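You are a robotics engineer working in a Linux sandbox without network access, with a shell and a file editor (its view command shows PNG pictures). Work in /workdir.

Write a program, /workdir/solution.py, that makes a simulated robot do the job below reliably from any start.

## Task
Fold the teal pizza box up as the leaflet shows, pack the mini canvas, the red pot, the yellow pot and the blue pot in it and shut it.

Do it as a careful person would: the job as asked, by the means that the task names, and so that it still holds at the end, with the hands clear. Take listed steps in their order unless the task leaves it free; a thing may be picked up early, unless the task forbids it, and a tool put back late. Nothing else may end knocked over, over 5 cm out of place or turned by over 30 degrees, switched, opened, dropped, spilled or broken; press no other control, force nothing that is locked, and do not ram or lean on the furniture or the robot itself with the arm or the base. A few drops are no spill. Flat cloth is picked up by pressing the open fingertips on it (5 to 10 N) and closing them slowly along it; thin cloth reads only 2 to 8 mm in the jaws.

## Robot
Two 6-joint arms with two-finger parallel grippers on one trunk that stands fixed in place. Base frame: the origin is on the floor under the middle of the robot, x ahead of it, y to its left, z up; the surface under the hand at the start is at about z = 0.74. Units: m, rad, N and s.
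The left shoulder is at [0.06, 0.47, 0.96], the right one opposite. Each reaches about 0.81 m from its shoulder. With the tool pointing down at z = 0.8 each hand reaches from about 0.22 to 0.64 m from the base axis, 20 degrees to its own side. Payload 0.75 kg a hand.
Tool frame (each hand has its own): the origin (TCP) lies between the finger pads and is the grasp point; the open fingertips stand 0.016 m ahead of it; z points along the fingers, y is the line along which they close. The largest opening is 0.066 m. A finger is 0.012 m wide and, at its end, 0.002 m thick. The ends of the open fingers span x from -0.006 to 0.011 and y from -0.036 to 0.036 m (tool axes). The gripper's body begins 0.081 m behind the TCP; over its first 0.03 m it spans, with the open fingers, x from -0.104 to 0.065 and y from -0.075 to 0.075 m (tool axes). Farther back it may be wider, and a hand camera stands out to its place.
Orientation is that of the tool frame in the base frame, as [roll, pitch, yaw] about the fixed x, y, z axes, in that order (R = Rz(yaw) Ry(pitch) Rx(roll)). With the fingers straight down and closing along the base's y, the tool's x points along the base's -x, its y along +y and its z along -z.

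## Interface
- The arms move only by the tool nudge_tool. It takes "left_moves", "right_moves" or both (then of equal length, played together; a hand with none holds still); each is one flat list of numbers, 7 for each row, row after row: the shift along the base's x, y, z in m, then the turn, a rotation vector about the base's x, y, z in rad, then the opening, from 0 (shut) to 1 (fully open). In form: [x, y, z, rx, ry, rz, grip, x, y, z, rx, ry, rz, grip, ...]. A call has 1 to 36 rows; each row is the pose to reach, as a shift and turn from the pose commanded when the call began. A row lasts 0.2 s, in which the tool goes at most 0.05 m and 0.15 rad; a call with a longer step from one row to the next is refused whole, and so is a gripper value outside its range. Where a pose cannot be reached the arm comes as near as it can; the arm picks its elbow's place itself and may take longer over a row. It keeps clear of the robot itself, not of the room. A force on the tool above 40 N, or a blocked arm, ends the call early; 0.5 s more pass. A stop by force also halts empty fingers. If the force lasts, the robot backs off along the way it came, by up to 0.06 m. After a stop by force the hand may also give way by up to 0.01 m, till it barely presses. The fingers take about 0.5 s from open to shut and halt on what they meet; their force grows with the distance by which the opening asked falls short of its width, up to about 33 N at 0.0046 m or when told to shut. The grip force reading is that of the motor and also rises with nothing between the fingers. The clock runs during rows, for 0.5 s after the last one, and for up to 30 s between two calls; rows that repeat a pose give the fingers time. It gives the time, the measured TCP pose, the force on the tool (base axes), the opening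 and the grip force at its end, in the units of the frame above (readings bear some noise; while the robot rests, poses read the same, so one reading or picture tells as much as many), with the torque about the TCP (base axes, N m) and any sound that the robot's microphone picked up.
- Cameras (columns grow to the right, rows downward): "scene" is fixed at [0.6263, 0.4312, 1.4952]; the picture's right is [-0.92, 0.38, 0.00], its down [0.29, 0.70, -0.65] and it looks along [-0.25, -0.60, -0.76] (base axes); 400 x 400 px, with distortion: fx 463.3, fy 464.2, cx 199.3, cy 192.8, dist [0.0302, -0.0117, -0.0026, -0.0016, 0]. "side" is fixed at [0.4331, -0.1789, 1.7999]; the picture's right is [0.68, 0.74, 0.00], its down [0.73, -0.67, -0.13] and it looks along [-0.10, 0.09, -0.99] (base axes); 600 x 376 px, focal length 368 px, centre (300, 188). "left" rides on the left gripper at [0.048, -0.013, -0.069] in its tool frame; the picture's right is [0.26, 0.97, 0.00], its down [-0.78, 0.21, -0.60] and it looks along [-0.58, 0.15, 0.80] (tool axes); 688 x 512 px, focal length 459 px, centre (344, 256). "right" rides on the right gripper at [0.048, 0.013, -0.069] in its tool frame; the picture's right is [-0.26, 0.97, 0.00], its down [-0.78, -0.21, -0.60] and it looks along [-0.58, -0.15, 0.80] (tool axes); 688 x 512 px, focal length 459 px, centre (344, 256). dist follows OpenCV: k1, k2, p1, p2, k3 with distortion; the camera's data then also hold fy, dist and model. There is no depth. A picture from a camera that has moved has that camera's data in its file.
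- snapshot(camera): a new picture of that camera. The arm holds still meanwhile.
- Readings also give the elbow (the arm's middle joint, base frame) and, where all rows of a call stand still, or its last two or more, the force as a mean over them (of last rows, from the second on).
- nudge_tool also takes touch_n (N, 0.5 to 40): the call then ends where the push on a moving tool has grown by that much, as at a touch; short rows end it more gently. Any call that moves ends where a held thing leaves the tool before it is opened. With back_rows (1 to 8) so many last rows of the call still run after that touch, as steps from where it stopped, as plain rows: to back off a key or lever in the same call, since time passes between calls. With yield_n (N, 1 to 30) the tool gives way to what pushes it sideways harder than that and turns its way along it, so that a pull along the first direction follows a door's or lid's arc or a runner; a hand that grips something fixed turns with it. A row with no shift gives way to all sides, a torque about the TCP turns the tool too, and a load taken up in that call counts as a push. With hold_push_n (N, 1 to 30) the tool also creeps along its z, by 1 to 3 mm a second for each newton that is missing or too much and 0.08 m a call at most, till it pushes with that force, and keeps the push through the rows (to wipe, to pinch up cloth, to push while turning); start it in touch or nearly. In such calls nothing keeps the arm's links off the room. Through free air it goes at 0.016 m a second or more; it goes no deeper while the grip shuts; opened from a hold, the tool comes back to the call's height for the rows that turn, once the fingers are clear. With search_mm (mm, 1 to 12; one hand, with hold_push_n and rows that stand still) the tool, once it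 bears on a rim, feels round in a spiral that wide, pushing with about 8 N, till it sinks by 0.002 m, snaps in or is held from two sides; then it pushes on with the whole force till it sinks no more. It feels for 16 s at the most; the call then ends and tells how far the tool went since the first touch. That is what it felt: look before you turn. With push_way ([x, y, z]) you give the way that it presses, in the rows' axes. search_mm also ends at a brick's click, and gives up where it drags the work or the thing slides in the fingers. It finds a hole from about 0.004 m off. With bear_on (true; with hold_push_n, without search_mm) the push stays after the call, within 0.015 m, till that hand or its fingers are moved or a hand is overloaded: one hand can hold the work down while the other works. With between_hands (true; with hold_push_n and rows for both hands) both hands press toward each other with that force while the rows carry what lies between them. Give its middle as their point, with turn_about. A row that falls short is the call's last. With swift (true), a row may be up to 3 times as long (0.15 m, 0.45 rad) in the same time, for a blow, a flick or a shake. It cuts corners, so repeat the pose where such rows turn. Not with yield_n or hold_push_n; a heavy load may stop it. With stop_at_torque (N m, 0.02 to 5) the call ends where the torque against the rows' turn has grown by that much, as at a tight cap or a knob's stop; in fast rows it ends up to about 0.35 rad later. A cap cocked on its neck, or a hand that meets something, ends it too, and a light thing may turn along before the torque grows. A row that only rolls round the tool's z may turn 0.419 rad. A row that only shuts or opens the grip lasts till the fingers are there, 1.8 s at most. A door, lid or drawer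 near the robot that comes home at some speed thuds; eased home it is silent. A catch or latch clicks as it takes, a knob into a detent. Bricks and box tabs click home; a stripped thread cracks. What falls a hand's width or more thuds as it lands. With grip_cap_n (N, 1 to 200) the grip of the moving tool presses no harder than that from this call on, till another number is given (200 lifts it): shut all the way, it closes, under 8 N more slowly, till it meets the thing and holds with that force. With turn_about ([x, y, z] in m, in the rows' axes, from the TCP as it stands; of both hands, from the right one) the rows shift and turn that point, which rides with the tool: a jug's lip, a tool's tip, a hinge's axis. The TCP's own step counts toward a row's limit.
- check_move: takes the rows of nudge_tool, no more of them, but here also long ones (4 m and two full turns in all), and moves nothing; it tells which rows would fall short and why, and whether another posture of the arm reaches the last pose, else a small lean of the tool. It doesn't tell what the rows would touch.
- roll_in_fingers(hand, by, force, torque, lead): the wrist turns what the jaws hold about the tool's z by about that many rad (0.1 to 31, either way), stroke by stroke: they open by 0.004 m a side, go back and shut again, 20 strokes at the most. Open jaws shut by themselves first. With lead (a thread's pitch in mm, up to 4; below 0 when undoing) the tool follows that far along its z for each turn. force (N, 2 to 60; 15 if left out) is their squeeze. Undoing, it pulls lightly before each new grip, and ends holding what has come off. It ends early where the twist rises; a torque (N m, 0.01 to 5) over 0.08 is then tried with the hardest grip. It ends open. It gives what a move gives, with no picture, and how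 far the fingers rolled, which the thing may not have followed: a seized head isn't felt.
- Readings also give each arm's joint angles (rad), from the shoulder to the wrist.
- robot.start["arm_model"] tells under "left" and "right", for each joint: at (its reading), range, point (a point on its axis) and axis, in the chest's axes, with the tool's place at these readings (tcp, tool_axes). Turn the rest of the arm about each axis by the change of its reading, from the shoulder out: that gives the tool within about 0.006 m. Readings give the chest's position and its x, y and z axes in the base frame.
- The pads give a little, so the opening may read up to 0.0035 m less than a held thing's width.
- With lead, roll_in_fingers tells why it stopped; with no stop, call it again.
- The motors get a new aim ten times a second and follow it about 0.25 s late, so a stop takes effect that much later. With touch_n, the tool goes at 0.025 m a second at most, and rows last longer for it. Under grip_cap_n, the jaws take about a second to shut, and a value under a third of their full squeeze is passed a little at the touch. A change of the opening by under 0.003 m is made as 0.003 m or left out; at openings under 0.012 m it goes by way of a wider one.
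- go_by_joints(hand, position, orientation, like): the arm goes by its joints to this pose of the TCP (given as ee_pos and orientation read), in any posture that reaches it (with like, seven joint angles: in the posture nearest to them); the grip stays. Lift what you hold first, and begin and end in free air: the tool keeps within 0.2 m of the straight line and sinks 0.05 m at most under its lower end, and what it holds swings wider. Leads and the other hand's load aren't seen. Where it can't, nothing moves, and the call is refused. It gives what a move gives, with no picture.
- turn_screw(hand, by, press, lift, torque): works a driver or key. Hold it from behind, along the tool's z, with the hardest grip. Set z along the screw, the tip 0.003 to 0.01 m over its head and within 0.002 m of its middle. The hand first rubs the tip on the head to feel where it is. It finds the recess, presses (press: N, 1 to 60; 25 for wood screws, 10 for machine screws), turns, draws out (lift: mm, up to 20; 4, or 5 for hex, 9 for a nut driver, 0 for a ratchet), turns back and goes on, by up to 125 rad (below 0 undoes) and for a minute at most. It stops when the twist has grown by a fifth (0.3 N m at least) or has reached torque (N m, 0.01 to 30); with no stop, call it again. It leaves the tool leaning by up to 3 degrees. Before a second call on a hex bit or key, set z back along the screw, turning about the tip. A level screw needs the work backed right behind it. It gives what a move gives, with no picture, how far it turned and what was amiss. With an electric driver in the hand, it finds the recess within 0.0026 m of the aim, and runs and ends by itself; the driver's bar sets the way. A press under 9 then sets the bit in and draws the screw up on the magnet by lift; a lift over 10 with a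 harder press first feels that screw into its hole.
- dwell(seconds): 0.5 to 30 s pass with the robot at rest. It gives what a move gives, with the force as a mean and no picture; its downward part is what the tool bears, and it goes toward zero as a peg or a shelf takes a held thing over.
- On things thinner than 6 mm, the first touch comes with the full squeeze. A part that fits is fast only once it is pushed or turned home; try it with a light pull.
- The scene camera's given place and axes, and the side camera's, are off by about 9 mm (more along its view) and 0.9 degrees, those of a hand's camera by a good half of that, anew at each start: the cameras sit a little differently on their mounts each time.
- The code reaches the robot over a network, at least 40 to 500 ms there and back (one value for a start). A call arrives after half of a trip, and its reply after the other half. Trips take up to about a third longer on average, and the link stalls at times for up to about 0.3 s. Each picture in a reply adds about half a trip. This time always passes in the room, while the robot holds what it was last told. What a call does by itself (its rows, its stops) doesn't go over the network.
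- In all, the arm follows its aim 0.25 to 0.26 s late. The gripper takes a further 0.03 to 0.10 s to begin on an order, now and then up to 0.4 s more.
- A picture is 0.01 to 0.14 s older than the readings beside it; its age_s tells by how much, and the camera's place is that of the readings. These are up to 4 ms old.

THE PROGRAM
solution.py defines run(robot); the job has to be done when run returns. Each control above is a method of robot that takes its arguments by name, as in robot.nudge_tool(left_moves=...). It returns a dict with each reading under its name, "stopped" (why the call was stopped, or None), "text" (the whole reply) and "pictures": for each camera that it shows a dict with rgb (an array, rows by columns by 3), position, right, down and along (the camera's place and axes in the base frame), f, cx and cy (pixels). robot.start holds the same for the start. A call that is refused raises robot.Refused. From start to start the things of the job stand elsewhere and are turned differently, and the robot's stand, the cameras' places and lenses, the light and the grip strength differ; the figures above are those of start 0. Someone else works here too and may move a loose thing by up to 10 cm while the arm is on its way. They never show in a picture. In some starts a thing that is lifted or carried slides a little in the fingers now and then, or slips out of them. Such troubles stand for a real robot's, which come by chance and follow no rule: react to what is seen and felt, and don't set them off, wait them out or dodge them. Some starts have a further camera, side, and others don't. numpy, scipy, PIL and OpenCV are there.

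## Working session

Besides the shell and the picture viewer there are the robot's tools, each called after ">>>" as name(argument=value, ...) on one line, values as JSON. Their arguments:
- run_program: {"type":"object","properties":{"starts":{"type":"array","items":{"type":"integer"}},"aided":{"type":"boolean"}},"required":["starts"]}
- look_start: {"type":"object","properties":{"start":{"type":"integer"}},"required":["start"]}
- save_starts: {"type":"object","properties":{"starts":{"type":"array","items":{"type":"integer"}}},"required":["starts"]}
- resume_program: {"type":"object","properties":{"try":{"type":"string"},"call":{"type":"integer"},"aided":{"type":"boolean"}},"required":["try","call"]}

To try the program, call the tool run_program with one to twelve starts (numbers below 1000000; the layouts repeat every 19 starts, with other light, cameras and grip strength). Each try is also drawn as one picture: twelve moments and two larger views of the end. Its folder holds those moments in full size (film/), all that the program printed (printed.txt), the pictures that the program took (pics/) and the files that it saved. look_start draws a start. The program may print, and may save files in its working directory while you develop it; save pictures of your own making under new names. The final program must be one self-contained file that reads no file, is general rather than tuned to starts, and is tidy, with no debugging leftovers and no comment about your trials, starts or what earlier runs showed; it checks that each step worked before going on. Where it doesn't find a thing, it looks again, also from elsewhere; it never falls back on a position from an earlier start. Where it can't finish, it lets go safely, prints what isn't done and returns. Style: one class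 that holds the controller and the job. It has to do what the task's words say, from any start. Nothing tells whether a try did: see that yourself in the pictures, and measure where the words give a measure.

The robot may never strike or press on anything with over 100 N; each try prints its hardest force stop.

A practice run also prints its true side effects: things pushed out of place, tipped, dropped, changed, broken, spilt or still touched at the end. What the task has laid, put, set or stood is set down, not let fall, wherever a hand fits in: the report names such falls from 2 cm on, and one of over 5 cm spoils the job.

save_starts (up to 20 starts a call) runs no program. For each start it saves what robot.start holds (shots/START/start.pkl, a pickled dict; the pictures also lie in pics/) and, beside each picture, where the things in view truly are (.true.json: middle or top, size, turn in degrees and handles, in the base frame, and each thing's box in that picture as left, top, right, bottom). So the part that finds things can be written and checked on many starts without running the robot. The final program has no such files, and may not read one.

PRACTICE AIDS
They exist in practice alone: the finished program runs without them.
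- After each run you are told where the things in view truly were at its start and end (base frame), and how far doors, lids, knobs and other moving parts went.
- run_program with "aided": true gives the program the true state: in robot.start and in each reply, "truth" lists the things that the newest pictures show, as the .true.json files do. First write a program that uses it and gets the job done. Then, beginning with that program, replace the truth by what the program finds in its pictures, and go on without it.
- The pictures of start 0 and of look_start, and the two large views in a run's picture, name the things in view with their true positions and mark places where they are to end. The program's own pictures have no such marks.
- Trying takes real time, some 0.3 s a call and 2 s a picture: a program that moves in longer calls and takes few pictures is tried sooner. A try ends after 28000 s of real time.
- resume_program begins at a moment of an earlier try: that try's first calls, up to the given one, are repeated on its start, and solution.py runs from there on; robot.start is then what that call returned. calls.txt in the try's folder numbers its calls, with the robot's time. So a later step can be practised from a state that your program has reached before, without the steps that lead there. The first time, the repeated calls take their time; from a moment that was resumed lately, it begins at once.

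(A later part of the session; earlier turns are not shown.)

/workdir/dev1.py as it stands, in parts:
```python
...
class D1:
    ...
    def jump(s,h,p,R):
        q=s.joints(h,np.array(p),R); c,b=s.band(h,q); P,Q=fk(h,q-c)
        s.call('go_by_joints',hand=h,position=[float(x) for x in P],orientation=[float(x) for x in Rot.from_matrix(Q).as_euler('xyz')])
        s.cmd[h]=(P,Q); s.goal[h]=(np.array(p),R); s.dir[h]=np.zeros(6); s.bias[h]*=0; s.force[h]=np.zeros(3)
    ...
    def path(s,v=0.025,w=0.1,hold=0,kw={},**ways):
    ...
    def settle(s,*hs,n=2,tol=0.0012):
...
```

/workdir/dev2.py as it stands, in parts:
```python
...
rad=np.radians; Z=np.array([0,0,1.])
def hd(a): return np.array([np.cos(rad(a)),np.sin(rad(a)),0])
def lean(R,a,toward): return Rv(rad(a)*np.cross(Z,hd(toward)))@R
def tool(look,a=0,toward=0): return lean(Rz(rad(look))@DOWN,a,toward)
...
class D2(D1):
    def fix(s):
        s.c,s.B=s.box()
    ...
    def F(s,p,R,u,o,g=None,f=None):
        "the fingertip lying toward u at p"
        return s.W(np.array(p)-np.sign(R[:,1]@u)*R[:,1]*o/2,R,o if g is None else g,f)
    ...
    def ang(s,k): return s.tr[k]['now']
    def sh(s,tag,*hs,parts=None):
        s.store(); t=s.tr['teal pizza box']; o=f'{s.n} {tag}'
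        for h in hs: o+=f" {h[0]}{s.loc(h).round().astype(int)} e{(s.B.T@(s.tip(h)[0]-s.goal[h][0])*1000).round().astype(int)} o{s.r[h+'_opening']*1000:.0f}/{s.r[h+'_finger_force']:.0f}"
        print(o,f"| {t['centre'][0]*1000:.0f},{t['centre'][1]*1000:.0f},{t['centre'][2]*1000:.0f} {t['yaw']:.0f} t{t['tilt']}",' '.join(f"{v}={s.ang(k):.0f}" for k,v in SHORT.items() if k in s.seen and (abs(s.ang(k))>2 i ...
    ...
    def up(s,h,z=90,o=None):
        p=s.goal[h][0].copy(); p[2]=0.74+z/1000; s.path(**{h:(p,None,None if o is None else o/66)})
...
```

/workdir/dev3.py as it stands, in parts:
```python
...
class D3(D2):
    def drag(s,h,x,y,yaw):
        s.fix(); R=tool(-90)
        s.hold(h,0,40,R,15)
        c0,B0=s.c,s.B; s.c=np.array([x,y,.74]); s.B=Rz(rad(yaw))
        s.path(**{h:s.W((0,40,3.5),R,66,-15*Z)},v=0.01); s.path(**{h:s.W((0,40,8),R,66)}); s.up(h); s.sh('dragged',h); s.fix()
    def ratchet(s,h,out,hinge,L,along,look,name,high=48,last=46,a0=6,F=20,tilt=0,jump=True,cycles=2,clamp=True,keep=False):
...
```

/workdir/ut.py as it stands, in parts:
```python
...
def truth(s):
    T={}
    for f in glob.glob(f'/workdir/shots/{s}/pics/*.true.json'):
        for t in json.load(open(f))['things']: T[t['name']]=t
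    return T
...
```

```bash
cd /workdir; cat dev0.py dev1.py
```

```text
import numpy as np, pickle
from scipy.spatial.transform import Rotation as Rot
SG={'left':-1,'right':1}
L1,A1,L2,L3=0.3058,0.1956,0.3001,0.1998
def Rz(a): c,s=np.cos(a),np.sin(a); return np.array([[c,-s,0],[s,c,0],[0,0,1.]])
def Ry(a): c,s=np.cos(a),np.sin(a); return np.array([[c,0,s],[0,1,0],[-s,0,c]])
def Rx(a): c,s=np.cos(a),np.sin(a); return np.array([[1,0,0],[0,c,-s],[0,s,c]])
def rv(R): return Rot.from_matrix(R).as_rotvec()
def Rv(v): return Rot.from_rotvec(v).as_matrix()
def sh(h): return np.array([0.06,-0.47*SG[h],0.96])
def fk(h,q):
    s=SG[h]; B=Rz(s*q[0]); F=B@Ry(q[1]+q[2]); R=F@Rz(s*q[3])@Ry(q[4])@Rz(s*q[5])
    return sh(h)+L1*(B@Ry(q[1]+A1))[:,2]+L2*F[:,2]+L3*R[:,2],R
LO=np.array([-3.054,-1.815,0.035,-3.054,-1.83,-3.054]);HI=np.array([3.054,1.2217,3.106,3.054,2.199,3.054])
def ik(h,p,R):
    s=SG[h]; w=p-L3*R[:,2]-sh(h); a=np.arctan2(w[1],w[0]); r=np.hypot(w[0],w[1]); d=np.hypot(r,w[2])
    c=(d*d-L1*L1-L2*L2)/(2*L1*L2)
    if c>1: return None
    e=np.arccos(c); u=np.arctan2(r,w[2])-np.arctan2(L2*np.sin(e),L1+L2*np.cos(e))
    M=(Rz(a)@Ry(u+e)).T@R
    q=np.array([s*a,u-A1,e+A1,s*np.arctan2(M[1,2],M[0,2]),np.arccos(M[2,2]),s*np.arctan2(M[2,1],-M[2,0])])
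    return q
def ok(h,p,R,m=0.1):
    q=ik(h,p,R); return q is not None and (q>LO+m).all() and (q<HI-m).all() and q[2]>0.45 and q[4]>0.25
def q6(r,h): return np.delete(np.array(r[h+'_joint angles']),2)
def pose(r,h): return np.array(r[h+'_ee_pos']),Rot.from_euler('xyz',r[h+'_orientation']).as_matrix()
DOWN=np.diag([-1.,1,-1])
def ori(yaw,tilt=0,tdir=0):
    "camera looks toward heading yaw; fingers point tilt from the vertical toward heading tdir"
    return Rv(tilt*np.array([np.sin(tdir),-np.cos(tdir),0]))@Rz(yaw)@DOWN
class Dev:
    def __init__(s,robot):
        s.robot=robot; s.r=robot.start; s.log=[]
        s.cmd={h:list(pose(s.r,h))+[min(1,s.r[h+'_opening']/0.0659)] for h in SG}
    def go(s,h,p=None,R=None,g=None,v=0.03,w=0.12,hold=0,**kw):
        p0,R0,g0=s.cmd[h]; p=p0 if p is None else np.array(p,float); R=R0 if R is None else R; g=g0 if g is None else g
        d=p-p0; r=rv(R@R0.T); n=int(max(np.linalg.norm(d)/v,np.linalg.norm(r)/w))+1
        assert n+hold<=36
        rows=[]
        for i in list(range(1,n+1))+[n]*hold: rows+=list(d*i/n)+list(r*i/n)+[g]
        s.r=s.robot.nudge_tool(**{h+'_moves':[float(x) for x in rows]},**kw)
        s.cmd[h]=[p,R,g]; s.log.append(('go',h,p,R,g,s.r))
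        if s.r['stopped'] or 'out of reach' in s.r['text']: print('!!',s.r['stopped'],[l for l in s.r['text'].split('\n') if 'reach' in l])
        return s.r
    def snap(s,c):
        r=s.robot.snapshot(camera=c); s.log.append(('snap',c,r)); return r
    def dump(s): pickle.dump((s.robot.start,s.log),open('log.pkl','wb'))
def jac(h,q):
    s=SG[h]; B=Rz(s*q[0]); F=B@Ry(q[1]+q[2]); G=F@Rz(s*q[3]); R=G@Ry(q[4])@Rz(s*q[5])
    e=L1*(B@Ry(q[1]+A1))[:,2]; w=e+L2*F[:,2]; t=w+L3*R[:,2]
    ax=[s*B[:,2],B[:,1],B[:,1],s*F[:,2],G[:,1],s*R[:,2]]; o=[0*e,0*e,e,w,w,w]
    return np.array([np.r_[np.cross(a,t-b),a] for a,b in zip(ax,o)]).T
def grav(h,q):
    s=SG[h]; B=Rz(s*q[0]); F=B@Ry(q[1]+q[2]); G=F@Rz(s*q[3]); R=G@Ry(q[4])@Rz(s*q[5])
    e=L1*(B@Ry(q[1]+A1))[:,2]; w=e+L2*F[:,2]; t=w+0.08*R[:,2]
    T=lambda ax,o,ms: sum(m*np.cross(p-o,[0,0,-9.8])@ax for m,p in ms)
    ms=[(0.8,e*.7),(0.7,(e+w)/2),(0.8,t)]
    return np.array([0,T(B[:,1],0,ms),T(B[:,1],e,ms[1:]),T(s*F[:,2],w,ms[2:]),T(G[:,1],w,ms[2:]),0])
from dev0 import *
import ut,time
def hom(p,R): T=np.eye(4); T[:3,:3]=R; T[:3,3]=p; return T
KP=np.array([43,265,227,10,37,10.])
class D1:
    def __init__(s,robot,state=None):
        s.robot=robot; s.r=robot.start; s.log=[]; s.cal=pickle.load(open('/workdir/v/c17.pkl','rb'))
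        s.cmd={};s.goal={};s.dir={};s.grip={h:1.0 for h in SG}; s.bias={h:np.zeros(6) for h in SG}; s.tr={}; s.n=0
        s.states={}; s.force={h:np.zeros(3) for h in SG}
        if state:
            import glob; s.__dict__.update(pickle.load(open(glob.glob(f'/workdir/runs/{state[0]:03d}*/states.pkl')[0],'rb'))[state[1]]); s.n=state[1]
        s.upd(s.r)
    def keep(s,name):
        pickle.dump({k:getattr(s,k) for k in('cmd','goal','dir','grip','bias','tr','force')},open(name+'.pkl','wb')); print('KEEP',name,'calls',s.n)
    def upd(s,r):
        if 'left_ee_pos' in r: s.r=r
        for t in r.get('truth',[]): s.tr[t['name'].replace('teal pizza box ','')]=t
        s.seen=[t['name'].replace('teal pizza box ','') for t in r.get('truth',[])]
    def store(s):
        import copy; s.states[s.n]=copy.deepcopy({k:getattr(s,k) for k in('cmd','goal','dir','grip','bias','tr','force')}); pickle.dump(s.states,open('states.pkl','wb'))
    def call(s,f,**kw):
        r=getattr(s.robot,f)(**kw); s.n+=1; s.upd(r)
        if r.get('stopped') or 'out of reach' in r['text'] or 'sound' in r['text'] or 'heard' in r['text']: print('!!',r['stopped'],[l for l in r['text'].split('\n') if 'reach' in l or 'sound' in l or 'heard' in l])
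        return r
    def tip(s,h,q=None):
        x=s.cal[h]; p,R=fk(h,(q6(s.r,h) if q is None else q)+x[:6]); return p+R@x[6:9]+x[9:12],R@Rv(x[12:15])
    def joints(s,h,p,R):
        x=s.cal[h]; R=R@Rv(-x[12:15]); q=ik(h,p-R@x[6:9]-x[9:12],R)
        assert q is not None,('unreachable',h,p)
        q=q-x[:6]; assert (q>LO).all() and (q<HI).all(),('limit',h,p,q)
        return q
    def band(s,h,q):
        g=grav(h,q)
        return np.array([0,3.9+2.3*g[1],2.9*g[2],14*g[3],17*g[4]+.5,0])/1000,np.array([5,3.5+1.1*abs(g[1]),7.5,2.5,2.3,4.6])/1000
    def jump(s,h,p,R):
        q=s.joints(h,np.array(p),R); c,b=s.band(h,q); P,Q=fk(h,q-c)
        s.call('go_by_joints',hand=h,position=[float(x) for x in P],orientation=[float(x) for x in Rot.from_matrix(Q).as_euler('xyz')])
        s.cmd[h]=(P,Q); s.goal[h]=(np.array(p),R); s.dir[h]=np.zeros(6); s.bias[h]*=0; s.force[h]=np.zeros(3)
    def send(s,cm,**kw):
        import re
        n=max(len(v) for v in cm.values()); k=0; again=0
        cm={h:v+[v[-1]]*(n-len(v)) for h,v in cm.items()}
        while k<n:
            a={}
            m=max(int(max(np.linalg.norm(v[k][0]-s.cmd[h][0])/0.02,np.linalg.norm(rv(v[k][1]@s.cmd[h][1].T))/0.14)*(np.linalg.norm(v[k][0]-s.cmd[h][0])>0.045 or np.linalg.norm(rv(v[k][1]@s.cmd[h][1].T))>0.145)) for h,v in cm.items())
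            for h,v in cm.items():
                P,Q=s.cmd[h]; v[k:k]=[(P+(v[k][0]-P)*i/(m+1),Rv(rv(v[k][1]@Q.T)*i/(m+1))@Q,v[k][2]) for i in range(1,m+1)]
            n+=m
            for h,v in cm.items():
                v=v[k:k+36]; P,Q=s.cmd[h]
                a[h+'_moves']=[float(x) for p,R,g in v for x in(*(p-P),*rv(R@Q.T),g)]
                s.cmd[h]=v[-1][:2]; s.grip[h]=v[-1][2]
            r=s.call('nudge_tool',**a,**kw)
            if r['stopped']:
                for h in cm: s.cmd[h]=pose(r,h)
                if 'held thing' in r['stopped'] and again<8: again+=1; k+=int(re.search(r'row (\d+)',r['stopped']).group(1))-1; continue
                return
            k+=36
    def push(s,h,q,F): return jac(h,q)[:len(F)].T@F/KP
    def path(s,v=0.025,w=0.1,hold=0,kw={},**ways):
        "ways: hand -> list of (p,R,grip,force); equal lengths are played together"
        ways={h:(x if isinstance(x,list) else [x]) for h,x in ways.items()}; cm={h:[] for h in ways}
        for k in range(len(next(iter(ways.values())))):
            seg={}
            for h,x in ways.items():
                p,R,g,F=(list(x[k])+[None]*3)[:4]; p0,R0=s.goal[h]; g0=cm[h][-1][2] if cm[h] else s.grip[h]
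                seg[h]=(p0,R0,g0,p0 if p is None else np.array(p,float),R0 if R is None else R,g0 if g is None else g,np.r_[s.force[h],0,0,0][:6],np.zeros(6) if F is None else np.r_[F,0,0,0][:6])
            n=max(int(max(np.linalg.norm(a[3]-a[0])/v,np.linalg.norm(rv(a[4]@a[1].T))/w,abs(a[5]-a[2])/.35,np.linalg.norm(a[7]-a[6])/3)-1e-6)+1 for a in seg.values())
            for h,(p0,R0,g0,p,R,g,F0,F) in seg.items():
                q0=s.joints(h,p0,R0); r=rv(R@R0.T)
                for i in range(1,n+1):
                    q=s.joints(h,p0+(p-p0)*i/n,Rv(r*i/n)@R0); d=np.clip(s.dir[h]+(q-q0)/0.001,-1,1)
                    s.bias[h]=s.bias[h]*np.exp(-abs(q-q0)/0.05)*(d*s.dir[h]>0); s.dir[h]=d; q0=q
                    c,b=s.band(h,q); cm[h].append((*fk(h,q-c+b*d+s.bias[h]+s.push(h,q,F0+(F-F0)*i/n)),g0+(g-g0)*i/n))
                s.goal[h]=(p,R); s.force[h]=F
        s.send({h:x+[x[-1]]*hold for h,x in cm.items()},**kw)
    def settle(s,*hs,n=2,tol=0.0012):
        for k in range(n):
            cm={}
            for h in hs:
                if np.linalg.norm(s.tip(h)[0]-s.goal[h][0])<tol: continue
                q=s.joints(h,*s.goal[h]); e=q-q6(s.r,h); m=abs(e)>0.0015; same=e*s.dir[h]>0.9*abs(e)
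                s.bias[h]=np.where(m,np.where(same,s.bias[h]+e,0),s.bias[h]); s.dir[h]=np.where(m,np.sign(e),s.dir[h])
                c,b=s.band(h,q); cm[h]=[(*fk(h,q-c+b*s.dir[h]+s.bias[h]+s.push(h,q,s.force[h])),s.grip[h])]
            if cm: s.send(cm)
    def box(s):
        t=s.tr['teal pizza box']; return np.array(t['centre'][:2]+[0.74]),Rz(np.radians(t['yaw']))
    def show(s,tag,*hs,parts=()):
        c,B=s.box(); t=s.tr['teal pizza box']; s.store()
        o=f"{s.n:3d} {tag:10s}"
        for h in hs:
            p=s.tip(h)[0]; o+=f" {h[0]} tip{(B.T@(p-c)*1000).round(1)} err{(B.T@(p-s.goal[h][0])*1000).round(1)} o{s.r[h+'_opening']*1000:.0f}"
        print(o,'|',t['centre'],t['yaw'],t['tilt'],{k:(s.tr[k]['now'] if k in s.seen else None) for k in parts})
    def snap(s,c):
        r=s.call('snapshot',camera=c); s.store(); s.log.append((c,dict(s.r,pictures=r['pictures'],truth=r.get('truth')),{h:s.tip(h) for h in SG})); return r
    def dump(s): pickle.dump(s.log,open('log.pkl','wb'))
```

```bash
cd /workdir; cat dev2.py dev3.py ut.py sv.py
```

```text
from dev1 import *
rad=np.radians; Z=np.array([0,0,1.])
def hd(a): return np.array([np.cos(rad(a)),np.sin(rad(a)),0])
def lean(R,a,toward): return Rv(rad(a)*np.cross(Z,hd(toward)))@R
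def tool(look,a=0,toward=0): return lean(Rz(rad(look))@DOWN,a,toward)
SHORT={'right side':'Rs','left side':'Ls','right front ear':'Rfe','left front ear':'Lfe','right back ear':'Rbe','left back ear':'Lbe','front wall':'fw','wall top':'top','inner wall':'iw','back wall':'bw','lid':'lid','right lid wing':'Rw','left lid wing':'Lw','lid flap':'flap'}
class D2(D1):
    def fix(s):
        s.c,s.B=s.box()
    def W(s,p,R=None,o=None,f=None):
        return (s.c+s.B@np.array(p,float)/1000,None if R is None else s.B@R,None if o is None else o/66,None if f is None else (np.reshape(f,(-1,3))@s.B.T).ravel())
    def F(s,p,R,u,o,g=None,f=None):
        "the fingertip lying toward u at p"
        return s.W(np.array(p)-np.sign(R[:,1]@u)*R[:,1]*o/2,R,o if g is None else g,f)
    def loc(s,h):
        c,B=s.box(); return B.T@(s.tip(h)[0]-c)*1000
    def ang(s,k): return s.tr[k]['now']
    def sh(s,tag,*hs,parts=None):
        s.store(); t=s.tr['teal pizza box']; o=f'{s.n} {tag}'
        for h in hs: o+=f" {h[0]}{s.loc(h).round().astype(int)} e{(s.B.T@(s.tip(h)[0]-s.goal[h][0])*1000).round().astype(int)} o{s.r[h+'_opening']*1000:.0f}/{s.r[h+'_finger_force']:.0f}"
        print(o,f"| {t['centre'][0]*1000:.0f},{t['centre'][1]*1000:.0f},{t['centre'][2]*1000:.0f} {t['yaw']:.0f} t{t['tilt']}",' '.join(f"{v}={s.ang(k):.0f}" for k,v in SHORT.items() if k in s.seen and (abs(s.ang(k))>2 if parts is None else v in parts.split())))
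    def hold(s,h,x,y,R,push=20,high=70):
        z=4.5+4.8*abs(R[2,0])
        s.jump(h,*s.W((x,y,high),R)[:2]); s.path(**{h:s.W((x,y,12),R,66)}); s.settle(h,n=1)
        s.path(**{h:[s.W((x,y,z),R,66,-2*Z),s.W((x,y,z-1),R,66,-push*Z)]},v=0.006); s.sh('hold',h); print(s.r[h+'_wrist_force'],s.r[h+'_torque'])
    def lift(s,h,out,hinge,L,along,look,tilt=0,top=45,roll=-8,N=7,k=0.13,steps=3):
        u=hd(out); t=np.cross(Z,u); R=lean(lean(Rz(rad(look))@DOWN,tilt,out+90),roll,out+180)
        P=lambda a,z,f=None: s.F(u*a+t*along+Z*z,R,u,66,None,f)
        z=1.5+4.8*abs(R[2,0]); e=hinge+L
        s.jump(h,*P(e+10,70)[:2]); s.path(**{h:P(e+10,z+5)}); s.settle(h,n=1)
        s.path(**{h:[P(e+8,z-1,-3*Z),P(e+2,z-1,-3*Z-3*u),P(e-1,z-1,-3*Z-N*u)]},v=0.004); s.sh('edge',h)
        p,Q=s.tip(h); f=s.B.T@(p-s.c+np.sign(Q[:,1]@s.B@u)*Q[:,1]*0.033)*1000; e=f@u; z=f[2]; print('   edge',e-hinge-L,z)
        def A(th,N=N):
            c,n=np.cos(rad(th)),np.sin(rad(th)); T=k*rad(min(th,0.43*th+5.7))/L*1000
            return P(e-L+L*c,z+L*n,-N*(u*c+Z*n)+T*(Z*c-u*n))
        for i in range(steps):
            s.path(**{h:[A(x) for x in np.linspace(top*i/steps,top*(i+1)/steps,4)[1:]]},v=0.008); s.sh(f'lift{top*(i+1)/steps:.0f}',h)
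        r=0.57*(top-10)
        s.path(**{h:[A((top+r)/2,4),A(r,1),P(e-L+L*np.cos(rad(r))+9,z+L*np.sin(rad(r)))]}); s.sh('off',h)
    def up(s,h,z=90,o=None):
        p=s.goal[h][0].copy(); p[2]=0.74+z/1000; s.path(**{h:(p,None,None if o is None else o/66)})
    def pinch(s,h,out,hinge,L,along,look,tilt=0,top=42,span=None,inset=8,jump=True):
        u=hd(out); t=np.cross(Z,u); R0=lean(Rz(rad(look))@DOWN,tilt,out+90)
        P=lambda a,z,r,o,g=None: s.F(u*a+t*along+Z*z,lean(R0,r,out+180),-u,o,g)
        a=hinge-inset; o=min(66,L+inset+6); w=L+inset
        if jump: s.jump(h,*P(a,70,-2.2,o)[:2])
        s.path(**{h:P(a,12,-2.2,o)}); s.settle(h)
        s.path(**{h:P(a,-10,-2.2,o)},v=0.006); s.sh('press',h)
        s.path(**{h:P(a+2,-10,-2.2,w,w-7)},kw=dict(grip_cap_n=12),hold=6); s.sh('cap',h)
        s.path(**{h:[P(a+2,-10,r,w,w-7 if r<10 else w-14) for r in np.linspace(2,top,9)]},w=0.06); s.sh('roll',h)
        s.path(**{h:[P(a+2,-10,r,w,w-14) for r in np.linspace(top,top*.5,4)[1:]]},w=0.06)
        s.path(**{h:P(a+2,2,top*.5,w,w-14)}); s.path(**{h:P(a,8,top*.5,66)},kw=dict(grip_cap_n=200)); s.sh('open',h)
    def over(s,h,out,hinge,L,along,look,t0,t1,tilt=0,roll=0,steps=6):
        u=hd(out); t=np.cross(Z,u); R=lean(lean(Rz(rad(look))@DOWN,tilt,out+90),roll,out+180)
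        P=lambda a,z: s.F(u*a+t*along+Z*z,R,u,66)
        d=min(L*np.sin(rad(t0))-4,14)
        def A(th):
            c,n=np.cos(rad(th)),np.sin(rad(th))
            if th<=90: return P(hinge+L*c+1.4*n,1.4+L*n-d)
            return P(hinge+(L-d)*c+1.4*n,1.4+(L-d)*n-1.4*c)
        e=hinge+L*np.cos(rad(t0))
        s.path(**{h:[P(e+9,L*np.sin(rad(t0))+6),P(e+9,1.4+L*np.sin(rad(t0))-d)]}); s.sh('pre',h)
        off=np.zeros(3); prev=t0
        for th in np.linspace(t0,t1,steps+1)[1:]:
            s.path(**{h:[(A(x)[0]+off,A(x)[1]) for x in np.linspace(prev,th,3)[1:]]},v=0.012); prev=th
            off+=0.8*(A(th)[0]-s.tip(h)[0]); off*=min(1,0.03/np.linalg.norm(off)); s.sh(f'th{th:.0f}',h)
        rest=0.57*(t1-10)
        s.path(**{h:[(A(x)[0]+off*(x-rest)/(t1-rest),) for x in np.linspace(t1,rest,5)[1:]]+[(A(rest)[0]+s.B@u*0.012,)]},v=0.015)
        s.up(h); s.sh('rest',h)
from dev2 import *
class D3(D2):
    def drag(s,h,x,y,yaw):
        s.fix(); R=tool(-90)
        s.hold(h,0,40,R,15)
        c0,B0=s.c,s.B; s.c=np.array([x,y,.74]); s.B=Rz(rad(yaw))
        s.path(**{h:s.W((0,40,3.5),R,66,-15*Z)},v=0.01); s.path(**{h:s.W((0,40,8),R,66)}); s.up(h); s.sh('dragged',h); s.fix()
    def ratchet(s,h,out,hinge,L,along,look,name,high=48,last=46,a0=6,F=20,tilt=0,jump=True,cycles=2,clamp=True,keep=False):
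        u=hd(out); t=np.cross(Z,u); R0=lean(tool(look),tilt,out+90); a=hinge-a0; o=min(66,L+a0+7); r0=9; yaw=0
        def P(r,o,g=None,f=F,z=4.5,y=0):
            R=Rz(rad(yaw+y))@lean(R0,r,out+180); Fv=-f*Z; arm=-np.sign(R[:,1]@u)*R[:,1]*o/2000+R[:,2]*0.014
            return s.F(u*a+t*along+Z*z,R,-u,o,g,np.r_[Fv,np.clip((r-r0-1.5)/4,0,1)*np.cross(arm,Fv)])
        T=lambda: (s.B.T@s.r[h+'_torque'])@t
        O=lambda: s.r[h+'_opening']*1000; G=lambda: s.r[h+'_finger_force']
        say=lambda x: print(f"{x}:{s.ang(name):.0f}/o{O():.0f}/g{G():.0f}/z{s.r[h+'_torque'][2]:.1f}",end=' ')
        arc=lambda r1,r2,*a,**k: [P(x,*a,**k) for x in np.linspace(r1,r2,int(abs(r2-r1)/5)+2)[1:]]
        r=-1.5
        if jump: s.jump(h,*P(r,o,z=70)[:2])
        s.path(**{h:P(r,o,f=0,z=12)}); s.settle(h)
        s.path(**{h:[P(r,o,f=2,z=5),P(r,o)]},v=0.006); s.sh('press',h)
        while T()<0 and r<4: r+=1.5; s.path(**{h:P(r,o)})
        while T()>-0.15 and r>-9: r-=0.7; s.path(**{h:P(r,o)})
        r0=r+0.4; w=L+a0; g=w-8; print(f'r0 {r0:.1f}',end=' ')
        s.path(**{h:[P(r0,o),P(r0,w,g)]},kw=dict(grip_cap_n=11),hold=3); say('grip')
        s.path(**{h:[P(r0+8,w,g),P(r0+3,w,g),P(r0+3,w+5),P(r0,w+5)]},hold=1); say('first'); th=2; done=0
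        for k in range(8):
            top=17 if k==0 else high
            w=min(O(),a0+L*np.cos(rad(th))); g=w-9
            s.path(**{h:P(r0,w,g)},hold=3,kw=dict(grip_cap_n=11 if k==0 else 15)); say('\ngrip'); r=r0; z0=s.r[h+'_torque'][2]
            for r1 in np.linspace(r0,top,3 if k==0 else 6)[1:]:
                w=O()
                if w-9<g-3.2: g=w-9
                s.path(**{h:arc(r,r1,w,g)},w=0.08); r=r1; say(f'r{r:.0f}')
                if G()<3: break
                yaw+=np.clip(s.r[h+'_torque'][2],-.5,.5)*4
            ok=G()>3; w=O(); peak=th+r-r0-(0 if ok else 8); rest=max(th,0.57*(peak-12)); rb=min(r,r0+rest-th+3); th=rest
            s.path(**{h:arc(r,rb,w,g)+[P(rb,x,f=12) for x in np.linspace(w,min(66,w+9),3)[1:]]+arc(rb,r0,min(66,w+9))}); say(f'back(y{yaw:.0f} th{th:.0f})'); yaw=0
            done+=ok and k>0
            if done>=cycles: break
        w=O()
        if clamp:
            r0=-5; w=min(O(),a0+L*np.cos(rad(th))); s.path(**{h:P(1,w,w-9)},hold=2,kw=dict(grip_cap_n=16)); say('\ngrip')
            for k in range(12):
                w=O()
                if w<8: break
                s.path(**{h:[P(1,w-1,max(w-9,0),y=10),P(1,w-3,max(w-12,0),y=-10),P(1,w-4,max(w-12,0))]},w=.14); say('wig')
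            a=hinge-1.4; w=3
            s.path(**{h:arc(1,last,w,0,f=6)}); say('top'); s.path(**{h:arc(last,0,w,0,f=4)})
            if keep: return
            w=40
        s.path(**{h:P(0,w,f=0,z=9)}); s.up(h); s.sh('\ndone',h)
    def ear(s,h,sx,sy,look,name,top=145,r=36,z=30,tilt=0):
        c=np.array([86.5*sx,88.3*sy,0]); sg=sx*sy
        def P(a,o,z=z,dx=0,g=None):
            Q=Rz(rad(a*sg)); return s.W(c+Q@np.array([dx*sx,r*sy,z]),Q@tool(look),o)
        s.jump(h,*P(0,50,100,12)[:2]); s.path(**{h:[P(0,50,70,12),P(0,50,z,12)]}); s.settle(h,n=1)
        s.path(**{h:[P(0,25,z,6),P(0,0)]},hold=3,kw=dict(grip_cap_n=12)); s.sh('ear',h)
        s.path(**{h:[P(a,0) for a in np.linspace(0,top,15)[1:]]},w=.14); s.sh('ear',h)
        rest=0.57*(top-10)
        s.path(**{h:[P(a,0) for a in np.linspace(top,rest,8)[1:]]},w=.14); s.path(**{h:P(rest,30)},hold=1); s.up(h,100); s.sh('ear',h)
import pickle,json,glob,cv2,numpy as np
from scipy.spatial.transform import Rotation as Rot
np.set_printoptions(precision=4,suppress=True,linewidth=170)
def start(s): return pickle.load(open(f'/workdir/shots/{s}/start.pkl','rb'))
def truth(s):
    T={}
    for f in glob.glob(f'/workdir/shots/{s}/pics/*.true.json'):
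        for t in json.load(open(f))['things']: T[t['name']]=t
    return T
def boxpose(T):
    "x,y,yaw fitted to the part centres"
    if isinstance(T,list): T={t['name']:t for t in T}
    L={'left side':(-86.5,0),'right side':(86.5,0),'inner wall':(0,-149.4),'right front ear':(112.6,-88.3),'left front ear':(-112.6,-88.3),'left back ear':(-112.6,88.3),'right back ear':(112.6,88.3),'wall top':(0,-142.5),'front wall':(0,-91.5),'back wall':(0,91.5),'lid':(0,142.8),'lid flap':(0,315.9)}
    A=[(0,0)];B=[T['teal pizza box']['centre'][:2]]
    for k,v in L.items():
        if 'teal pizza box '+k in T: A.append(v);B.append(T['teal pizza box '+k]['pivot'][:2])
    A=np.array(A)/1000;B=np.array(B); a=A-A.mean(0);b=B-B.mean(0)
    th=np.arctan2((a[:,0]*b[:,1]-a[:,1]*b[:,0]).sum(),(a*b).sum())
    R=np.array([[np.cos(th),-np.sin(th)],[np.sin(th),np.cos(th)]])
    return np.r_[B.mean(0)-R@A.mean(0),th]
def proj(p,X):
    d=X-p['position']; z=d@p['along']; x=d@p['right']/z; y=d@p['down']/z
    if 'dist' in p:
        k1,k2,p1,p2,k3=p['dist']; r=x*x+y*y; g=1+k1*r+k2*r*r+k3*r**3
        x,y=x*g+2*p1*x*y+p2*(r+2*x*x),y*g+p1*(r+2*y*y)+2*p2*x*y
    return np.stack([p['f']*x+p['cx'],p.get('fy',p['f'])*y+p['cy']],-1)
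def rect(p,bp,sc=2,ext=(-170,170,-230,390),z=0.743):
    xs=np.arange(ext[0],ext[1],1/sc)/1000; ys=np.arange(ext[3],ext[2],-1/sc)/1000
    x,y=np.meshgrid(xs,ys); c,s=np.cos(bp[2]),np.sin(bp[2])
    X=np.stack([bp[0]+c*x-s*y,bp[1]+s*x+c*y,x*0+z],-1)
    u=proj(p,X).astype(np.float32)
    return cv2.remap(p['rgb'],u[...,0],u[...,1],cv2.INTER_CUBIC)
def save(n,im): cv2.imwrite('/workdir/v/'+n+'.png',np.ascontiguousarray(im[...,::-1]) if im.ndim==3 else im)
def tile(ims,n):
    h=max(i.shape[0] for i in ims);w=max(i.shape[1] for i in ims)
    ims=[np.pad(i,((0,h-i.shape[0]),(0,w-i.shape[1]),(0,0))) for i in ims]
    while len(ims)%n: ims.append(ims[0]*0)
    return np.vstack([np.hstack(ims[i:i+n]) for i in range(0,len(ims),n)])
import sys,glob,os
from ut import *
r=sorted(glob.glob('/workdir/runs/*'))[-1] if len(sys.argv)<2 or sys.argv[1]=='-' else glob.glob('/workdir/runs/'+sys.argv[1]+'*')[0]
F=[f for f in sorted(glob.glob(r+'/pics/*.png')) if not os.path.basename(f).startswith('000')]
if len(sys.argv)>2: F=eval('F['+sys.argv[2]+']')
n=3 if len(F)<=6 else 4 if len(F)<=16 else 5; w=1500//n
I=[]
for f in F:
    im=cv2.imread(f)[...,::-1]; im=(255*(im/255)**0.7).astype(np.uint8)
    k=min(w/im.shape[1],w*.75/im.shape[0]); im=cv2.resize(im,None,fx=k,fy=k,interpolation=cv2.INTER_AREA)
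    cv2.putText(im,os.path.basename(f)[:-4],(3,14),0,0.5,(255,255,0),1); I.append(im)
save('a',tile(I,n)); print(r)
```

View /workdir/start0/pics/000_scene.png

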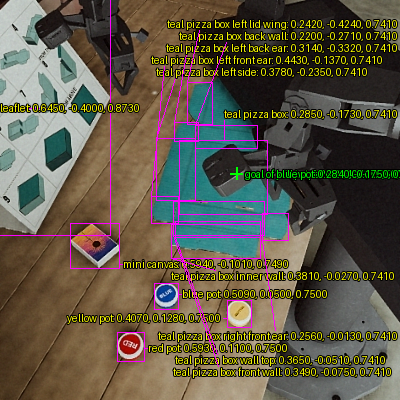

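```bash
cd /workdir; ls runs/034_start17 runs/034_start17/film; ls v | head -80; cat runs/034_start17/printed.txt | tail -30; python3 -c "
from ut import *
T=truth(17)
for k,v in T.items(): print(k,{a:b for a,b in v.items() if a not in('name',)})
" | cut -c1-420
```

```text
runs/034_start17:
calls.txt
film
film.png
printed.txt
solution.py
states.pkl

runs/034_start17/film:
00_22s.png
01_34s.png
02_41s.png
03_56s.png
04_62s.png
05_73s.png
06_80s.png
07_93s.png
08_98s.png
09_112s.png
10_118s.png
11_125s.png
a.png
b.png
c17.pkl
cal17.pkl
54 press r[-114   50    4] e[ 0  0 -1] o59/0 | 386,-65,741 173 t0 Rs=11 Ls=26
55 grip r[-110   51    4] e[-2  0 -1] o44/10 | 386,-64,741 173 t0 Rs=11 Ls=26
56 wig r[-110   50    5] e[-4  3  1] o40/14 | 384,-65,741 172 t0 Rs=11 Ls=28
[0.21, 0.34, -0.57]
57 wig r[-111   51    5] e[-5  3  0] o40/14 | 383,-65,741 172 t0 Rs=11 Ls=28
[0.22, 0.36, -0.6]
58 wig r[-111   50    5] e[-5  3  0] o39/15 | 382,-66,741 172 t0 Rs=11 Ls=29
[0.17, 0.4, -0.57]
59 wig r[-111   49    6] e[-5  3  1] o39/14 | 383,-65,741 171 t0 Rs=11 Ls=30
[0.18, 0.43, -0.6]
60 wig r[-109   51    5] e[-5  4  1] o38/15 | 383,-65,741 172 t0 Rs=11 Ls=32
[0.18, 0.39, -0.54]
61 wig r[-108   51    6] e[-3  3  1] o35/14 | 382,-65,741 172 t0 Rs=11 Ls=38
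[0.24, 0.54, -0.42]
62 wig r[-106   51    6] e[-2  3  2] o32/15 | 382,-65,741 172 t0 Rs=11 Ls=45
[0.23, 0.42, -0.44]
63 wig r[-103   50    7] e[0 2 2] o26/12 | 382,-65,741 172 t0 Rs=11 Ls=54
[0.14, 0.42, -0.3]
64 wig r[-94  51   3] e[ 5  3 -2] o14/5 | 383,-65,741 172 t0 Rs=11 Ls=71
[-0.09, 0.5, -0.34]
65 wig r[-88  50   3] e[ 4  2 -1] o3/8 | 383,-65,741 172 t0 Rs=11 Ls=84
[0.16, 0.07, -0.27]
66 r15 r[-87  50   4] e[ 2  2 -1] o3/15 | 383,-65,741 172 t0 Rs=11 Ls=98
67 r30 r[-86  51   4] e[ 2  2 -1] o3/14 | 384,-65,741 172 t0 Rs=11 Ls=112
68 r42 r[-85  49   4] e[ 3  2 -1] o3/16 | 385,-64,741 171 t0 Rs=11 Ls=123
71 done r[-108   52   88] e[-2  3 -2] o40/0 | 384,-64,741 172 t0 Rs=11 Ls=64
teal pizza box {'centre': [0.408, -0.032, 0.741], 'size': [0.173, 0.183, 0.003], 'yaw': 177.0, 'tilt': 0, 'foot_top_z': [0.74, 0.743]}
mini canvas {'centre': [0.551, 0.341, 0.749], 'size': [0.052, 0.076, 0.018], 'yaw': -136.0, 'tilt': 0, 'foot_top_z': [0.74, 0.758], 'box': [103, 170, 208, 282]}
teal pizza box inside {'top': [0.408, -0.034, 0.743], 'size': [0.146, 0.146], 'yaw': 177.0}
red pot {'centre': [0.433, 0.311, 0.75], 'size': [0.041, 0.041, 0.02], 'yaw': -96.0, 'tilt': 0, 'foot_top_z': [0.74, 0.76], 'box': [25, 0, 119, 83]}
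yellow pot {'centre': [0.379, 0.222, 0.75], 'size': [0.041, 0.041, 0.02], 'yaw': -60.0, 'tilt': 0, 'foot_top_z': [0.74, 0.76]}
blue pot {'centre': [0.285, 0.218, 0.75], 'size': [0.041, 0.041, 0.02], 'yaw': -122.0, 'tilt': 0, 'foot_top_z': [0.74, 0.76]}
teal pizza box right side {'centre': [0.296, -0.026, 0.741], 'moves': 'turns', 'axis': [0.06, 1.0, 0.0], 'pivot': [0.322, -0.027, 0.741], 'now': 0.0, 'shut_open': [90.0, 0.0]}
teal pizza box right back ear {'centre': [0.289, -0.142, 0.741], 'handles': [[0.292, -0.165, 0.741]], 'moves': 'turns', 'axis': [-1.0, 0.06, 0.0], 'pivot': [0.29, -0.114, 0.741], 'now': 0.0, 'shut_open': [90.0, 0.0]}
teal pizza box right front ear {'centre': [0.303, 0.091, 0.741], 'handles': [[0.308, 0.114, 0.741]], 'moves': 'turns', 'axis': [1.0, -0.06, 0.0], 'pivot': [0.3, 0.062, 0.741], 'now': -0.0, 'shut_open': [90.0, 0.0]}
teal pizza box back wall {'centre': [0.401, -0.15, 0.741], 'moves': 'turns', 'axis': [-1.0, 0.06, 0.0], 'pivot': [0.402, -0.124, 0.741], 'now': -0.0, 'shut_open': [90.0, 0.0]}
teal pizza box front wall {'centre': [0.415, 0.085, 0.741], 'moves': 'turns', 'axis': [1.0, -0.06, 0.0], 'pivot': [0.413, 0.059, 0.741], 'now': -0.0, 'shut_open': [90.0, 0.0]}
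teal pizza box wall top {'centre': [0.416, 0.113, 0.741], 'moves': 'turns', 'axis': [1.0, -0.06, 0.0], 'pivot': [0.416, 0.11, 0.741], 'now': -0.0, 'shut_open': [90.0, 0.0]}
teal pizza box inner wall {'centre': [0.418, 0.142, 0.741], 'handles': [[0.419, 0.159, 0.741]], 'moves': 'turns', 'axis': [1.0, -0.06, 0.0], 'pivot': [0.417, 0.117, 0.741], 'now': 0.0, 'shut_open': [90.0, 0.0]}
teal pizza box right lid wing {'centre': [0.292, -0.259, 0.741], 'handles': [[0.277, -0.27, 0.741]], 'moves': 'turns', 'axis': [0.06, 1.0, 0.0], 'pivot': [0.313, -0.257, 0.741], 'now': 0.0, 'shut_open': [90.0, 0.0]}
teal pizza box left side {'centre': [0.52, -0.039, 0.741], 'moves': 'turns', 'axis': [-0.06, -1.0, 0.0], 'pivot': [0.494, -0.038, 0.741], 'now': 0.0, 'shut_open': [90.0, 0.0]}
teal pizza box lid {'centre': [0.394, -0.261, 0.741], 'moves': 'turns', 'axis': [-1.0, 0.06, 0.0], 'pivot': [0.4, -0.175, 0.741], 'now': 0.0, 'shut_open': [90.0, 0.0]}
```

```bash
cd /workdir; cat runs/025_start17/solution.py | head -20; cat > solution.py <<'E'
import sys; sys.path.insert(0,'/workdir')
from dev3 import *
def run(robot):
    s=D3(robot); s.fix()
    s.jump('left',np.array([.3,.3,.95]),ori(0))
    s.drag('right',.385,-.035,180)
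    s.ratchet('right',180,86.5,51.3,-50,-90,'left side')
    s.fix()
    s.ratchet('right',0,86.5,51.3,30,-90,'right side')
E
```

```text
import sys; sys.path.insert(0,'/workdir')
from dev3 import *
def run(robot):
    d=D3(robot); d.fix()
    d.jump('left',np.array([.35,.3,.95]),tool(0))
    d.drag('right',.39,-.07,180)
    d.ratchet('right',0,86.5,51.3,30,-90,'right side',cap=10); d.fix()
    d.snap('scene')
    d.ratchet('right',180,86.5,51.3,-50,-90,'left side',cap=10); d.fix()
    d.snap('scene')
```

>>> run_program(starts=[17], aided=true)

```text
start 17: the program crashed; ended at 58 s after 36 calls; force stops 0; side effects: kit box left side is still touched; picture: runs/035_start17/film.png
truly, at the start (base frame, m): teal pizza box middle [0.408, -0.032, 0.741], turned 177.0 degrees; mini canvas middle [0.551, 0.341, 0.749], turned -136.0 degrees; teal pizza box inside top [0.408, -0.034, 0.743], turned 177.0 degrees; red pot middle [0.433, 0.311, 0.75], turned -96.0 degrees; yellow pot middle [0.379, 0.222, 0.75], turned -60.0 degrees; blue pot middle [0.285, 0.218, 0.75], turned -122.0 degrees; teal pizza box right side middle [0.296, -0.026, 0.741], turned to 0.0 degrees (shut 90.0, open 0.0); teal pizza box right back ear middle [0.289, -0.142, 0.741], turned to 0.0 degrees (shut 90.0, open 0.0); teal pizza box right front ear middle [0.303, 0.091, 0.741], turned to -0.0 degrees (shut 90.0, open 0.0); teal pizza box back wall middle [0.401, -0.15, 0.741], turned to -0.0 degrees (shut 90.0, open 0.0); teal pizza box front wall middle [0.415, 0.085, 0.741], turned to -0.0 degrees (shut 90.0, open 0.0); teal pizza box wall top middle [0.416, 0.113, 0.741], turned to -0.0 degrees (shut 90.0, open 0.0); teal pizza box inner wall middle [0.418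, 0.142, 0.741], turned to 0.0 degrees (shut 90.0, open 0.0); teal pizza box right lid wing middle [0.292, -0.259, 0.741], turned to 0.0 degrees (shut 90.0, open 0.0); teal pizza box left side middle [0.52, -0.039, 0.741], turned to 0.0 degrees (shut 90.0, open 0.0); teal pizza box lid middle [0.394, -0.261, 0.741], turned to 0.0 degrees (shut 90.0, open 0.0)
truly, at the end (base frame, m): teal pizza box middle [0.352, -0.042, 0.742], turned 175.0 degrees; mini canvas middle [0.551, 0.341, 0.749], turned -136.0 degrees; teal pizza box inside top [0.352, -0.044, 0.744], turned 175.0 degrees; red pot middle [0.433, 0.311, 0.75], turned -96.0 degrees; yellow pot middle [0.379, 0.222, 0.75], turned -60.0 degrees; blue pot middle [0.285, 0.218, 0.75], turned -122.0 degrees; teal pizza box left side middle [0.464, -0.051, 0.741], turned to 0.3 degrees (shut 90.0, open 0.0); teal pizza box left back ear middle [0.455, -0.167, 0.742], turned to 1.3 degrees (shut 90.0, open 0.0); teal pizza box back wall middle [0.343, -0.159, 0.742], turned to 0.1 degrees (shut 90.0, open 0.0); teal pizza box left front ear middle [0.473, 0.066, 0.742], turned to 0.5 degrees (shut 90.0, open 0.0); teal pizza box left lid wing middle [0.435, -0.282, 0.742], turned to 0.3 degrees (shut 90.0, open 0.0); teal pizza box front wall middle [0.362, 0.075, 0.742], turned to 0.2 degrees (shut 90.0, open 0.0); teal pizza box lid middle [0.334, -0.27, 0.742], turned to -0.0 degrees (shut 90.0, open 0.0); teal pizza box right side middle [0.24, -0.033, 0.743], turned to 0.1 degrees (shut 90.0, open 0.0); teal pizza box right back ear middle [0.231, -0.149, 0.743], turned to 0.1 degrees (shut 90.0, open 0.0); teal pizza box inner wall middle [0.366, 0.132, 0.742], turned to -0.0 degrees (shut 90.0, open 0.0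)
truly, parts that move: teal pizza box right side turns from 90 (shut) to 0 (open) degrees: 0 at the start, 0 to 0.1 on the way, 0.1 at the end; teal pizza box right back ear turns from 90 (shut) to 0 (open) degrees: 0 at the start, 0 to 0.1 on the way, 0.1 at the end; teal pizza box right front ear turns from 90 (shut) to 0 (open) degrees: -0 at the start, -0 to -0 on the way, -0 at the end; teal pizza box back wall turns from 90 (shut) to 0 (open) degrees: -0 at the start, -0 to 0.2 on the way, 0.1 at the end; teal pizza box front wall turns from 90 (shut) to 0 (open) degrees: -0 at the start, -0 to 0.4 on the way, 0.2 at the end; teal pizza box wall top turns from 90 (shut) to 0 (open) degrees: -0 at the start, -0 to -0 on the way, -0 at the end; teal pizza box inner wall turns from 90 (shut) to 0 (open) degrees: 0 at the start, 0 to 0 on the way, -0 at the end; teal pizza box right lid wing turns from 90 (shut) to 0 (open) degrees: 0 at the start, 0 to 0 on the way, 0 at the end
5 hold r[ 0 39  4] e[ 0 -1  0] o65/0 | 408,-32,741 177 t0 
[-5.3, -5.4, 18.2] [-0.07, -0.54, 0.01]
8 dragged r[ 5 36 89] e[ 0  1 -1] o66/0 | 391,-40,741 178 t0 
11 press r[-111   50    2] e[ 1  0 -2] o66/0 | 391,-40,741 178 t0 
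r0 -1.8 grip:0/o59/g10/z-0.1 first:1/o62/g0/z-0.1 
grip:1/o59/g9/z0.2 r8:12/o59/g9/z-0.1 r17:2/o48/g0/z0.1 back(y-0 th2):-0/o56/g0/z-0.2 
grip:-0/o47/g1/z-0.1 r8:0/o37/g0/z0.0 back(y0 th2):0/o46/g0/z-0.1 
grip:0/o41/g12/z-0.0 r8:10/o41/g15/z0.1 r18:0/o31/g0/z0.1 back(y1 th2):0/o40/g0/z-0.2 
grip:-0/o31/g2/z0.2 r8:0/o20/g0/z0.1 back(y0 th2):0/o29/g0/z-0.2 
grip:0/o23/g9/z-0.1 r8:0/o13/g0/z0.1 back(y0 th2):0/o22/g0/z-0.1 
grip:0/o14/g1/z-0.0 r8:0/o4/g0/z0.1 back(y0 th2):0/o12/g0/z-0.1 
grip:0/o7/g13/z-0.1 Traceback (most recent call last):
  File "<frozen runpy>", line 203, in _run_module_as_main
  File "<frozen runpy>", line 88, in _run_code
  File "solution.py", line 7, in run
    s.ratchet('right',180,86.5,51.3,-50,-90,'left side')
    ~~~~~~~~~^^^^^^^^^^^^^^^^^^^^^^^^^^^^^^^^^^^^^^^^^^^
  File "/workdir/dev3.py", line 33, in ratchet
    s.path(**{h:arc(r,r1,w,g)},w=0.08); r=r1; say(f'r{r:.0f}')
    ~~~~~~^^^^^^^^^^^^^^^^^^^^^^^^^^^^
  File "/workdir/dev1.py", line 76, in path
    s.send({h:x+[x[-1]]*hold for h,x in cm.items()},**kw)
    ~~~~~~^^^^^^^^^^^^^^^^^^^^^^^^^^^^^^^^^^^^^^^^^^^^^^^
  File "/workdir/dev1.py", line 53, in send
    r=s.call('nudge_tool',**a,**kw)
  File "/workdir/dev1.py", line 22, in call
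    r=getattr(s.robot,f)(**kw); s.n+=1; s.upd(r)
           ~~~~~~~~~~~~^^
Refused: -0.024242424242424232 is not a number from 0 to 1
```

```bash
cd /workdir; cat > dev4.py <<'E'
from dev3 import *
class D4(D3):
    def ratchet(s,h,out,hinge,L,along,look,name,tops=(9,12,15,19,25,35,46),a0=6,F=20,tilt=0,jump=True,cap=11,clamp=True,last=46,tries=12):
        u=hd(out); t=np.cross(Z,u); R0=lean(tool(look),tilt,out+90); a=hinge-a0; o=min(66,L+a0+7); r0=9
        def P(r,o,g=None,f=F,z=4.5,y=0):
            R=Rz(rad(y))@lean(R0,r,out+180); Fv=-f*Z; arm=-np.sign(R[:,1]@u)*R[:,1]*o/2000+R[:,2]*0.014
            return s.F(u*a+t*along+Z*z,R,-u,o,g,np.r_[Fv,np.clip((r-r0-1.5)/4,0,1)*np.cross(arm,Fv)])
        T=lambda: (s.B.T@s.r[h+'_torque'])@t
        O=lambda: s.r[h+'_opening']*1000; G=lambda: s.r[h+'_finger_force']
        say=lambda x: print(f"{x}:{s.ang(name):.1f}/o{O():.1f}/g{G():.0f}/z{s.r[h+'_torque'][2]:.1f}",end=' ')
        arc=lambda r1,r2,*a,**k: [P(x,*a,**k) for x in np.linspace(r1,r2,int(abs(r2-r1)/5)+2)[1:]]
        r=-1.5
        if jump: s.jump(h,*P(r,o,z=70)[:2])
        s.path(**{h:P(r,o,f=0,z=12)}); s.settle(h)
        s.path(**{h:[P(r,o,f=2,z=5),P(r,o)]},v=0.006); s.sh('press',h)
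        while T()<0 and r<4: r+=1.5; s.path(**{h:P(r,o)})
        while T()>-0.15 and r>-9: r-=0.7; s.path(**{h:P(r,o)})
        r0=r+0.4; print(f'r0 {r0:.1f}',end=' '); k=0; th=0
        for n in range(tries):
            w=a0+L*np.cos(rad(th))+1.5; top=tops[k]-th
            s.path(**{h:[P(r0,o),P(r0,w,w-9)]},hold=3,kw=dict(grip_cap_n=cap)); say('\ngrip')
            w=O(); w2=w-a0*(1-np.cos(rad(tops[k]))); g=w2-9
            s.path(**{h:[P(r0+top*x,w+(w2-w)*x*x,w-9+(w2-w)*x*x) for x in np.linspace(0,1,int(top/5)+2)[1:]]},w=0.08); say(f'up{tops[k]}')
            if G()>3:
                rest=max(th,0.57*(tops[k]*1.12-12)); rb=r0+max(rest-th,0)+2.5; th=rest; k+=1
                s.path(**{h:arc(r0+top,rb,w,w-9)+[P(rb,x,f=14) for x in np.linspace(w,o,3)[1:]]+arc(rb,r0,o)})
            else:
                k=max(k-2,0); th=max(0,0.57*(tops[k]-12))
                s.path(**{h:[P(r0+top,w,o,f=12),P(r0+top,w,o,f=12)]+arc(r0+top,r0+10,w,o,f=12)+[P(r0+8,o)]+arc(r0+8,r0,o)})
            say('back'); print(s.box()[0][:2],end='')
            if k==len(tops): break
        w=o
        if clamp and k==len(tops):
            r0=-5; w=a0+L*np.cos(rad(th)); s.path(**{h:P(1,w,w-9)},hold=2,kw=dict(grip_cap_n=16)); say('\ngrip')
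            for k in range(12):
                w=O()
                if w<8: break
                s.path(**{h:[P(1,w-1,max(w-9,0),y=10),P(1,w-3,max(w-12,0),y=-10),P(1,w-4,max(w-12,0))]},w=.14); say('wig')
            if w<8:
                a=hinge-1.4; w=3
                s.path(**{h:arc(1,last,w,0,f=6)}); say('top'); s.path(**{h:arc(last,0,w,0,f=4)}); w=40
            else: w=o
        s.path(**{h:P(0,w,f=0,z=9)}); s.up(h); s.sh('\ndone',h)
E
cat > solution.py <<'E'
import sys; sys.path.insert(0,'/workdir')
from dev4 import *
def run(robot):
    s=D4(robot,(35,8)); s.fix()
    s.ratchet('right',180,86.5,51.3,-50,-90,'left side')
    s.fix()
    s.ratchet('right',0,86.5,51.3,30,-90,'right side')
E
```

```text
(no output)
```

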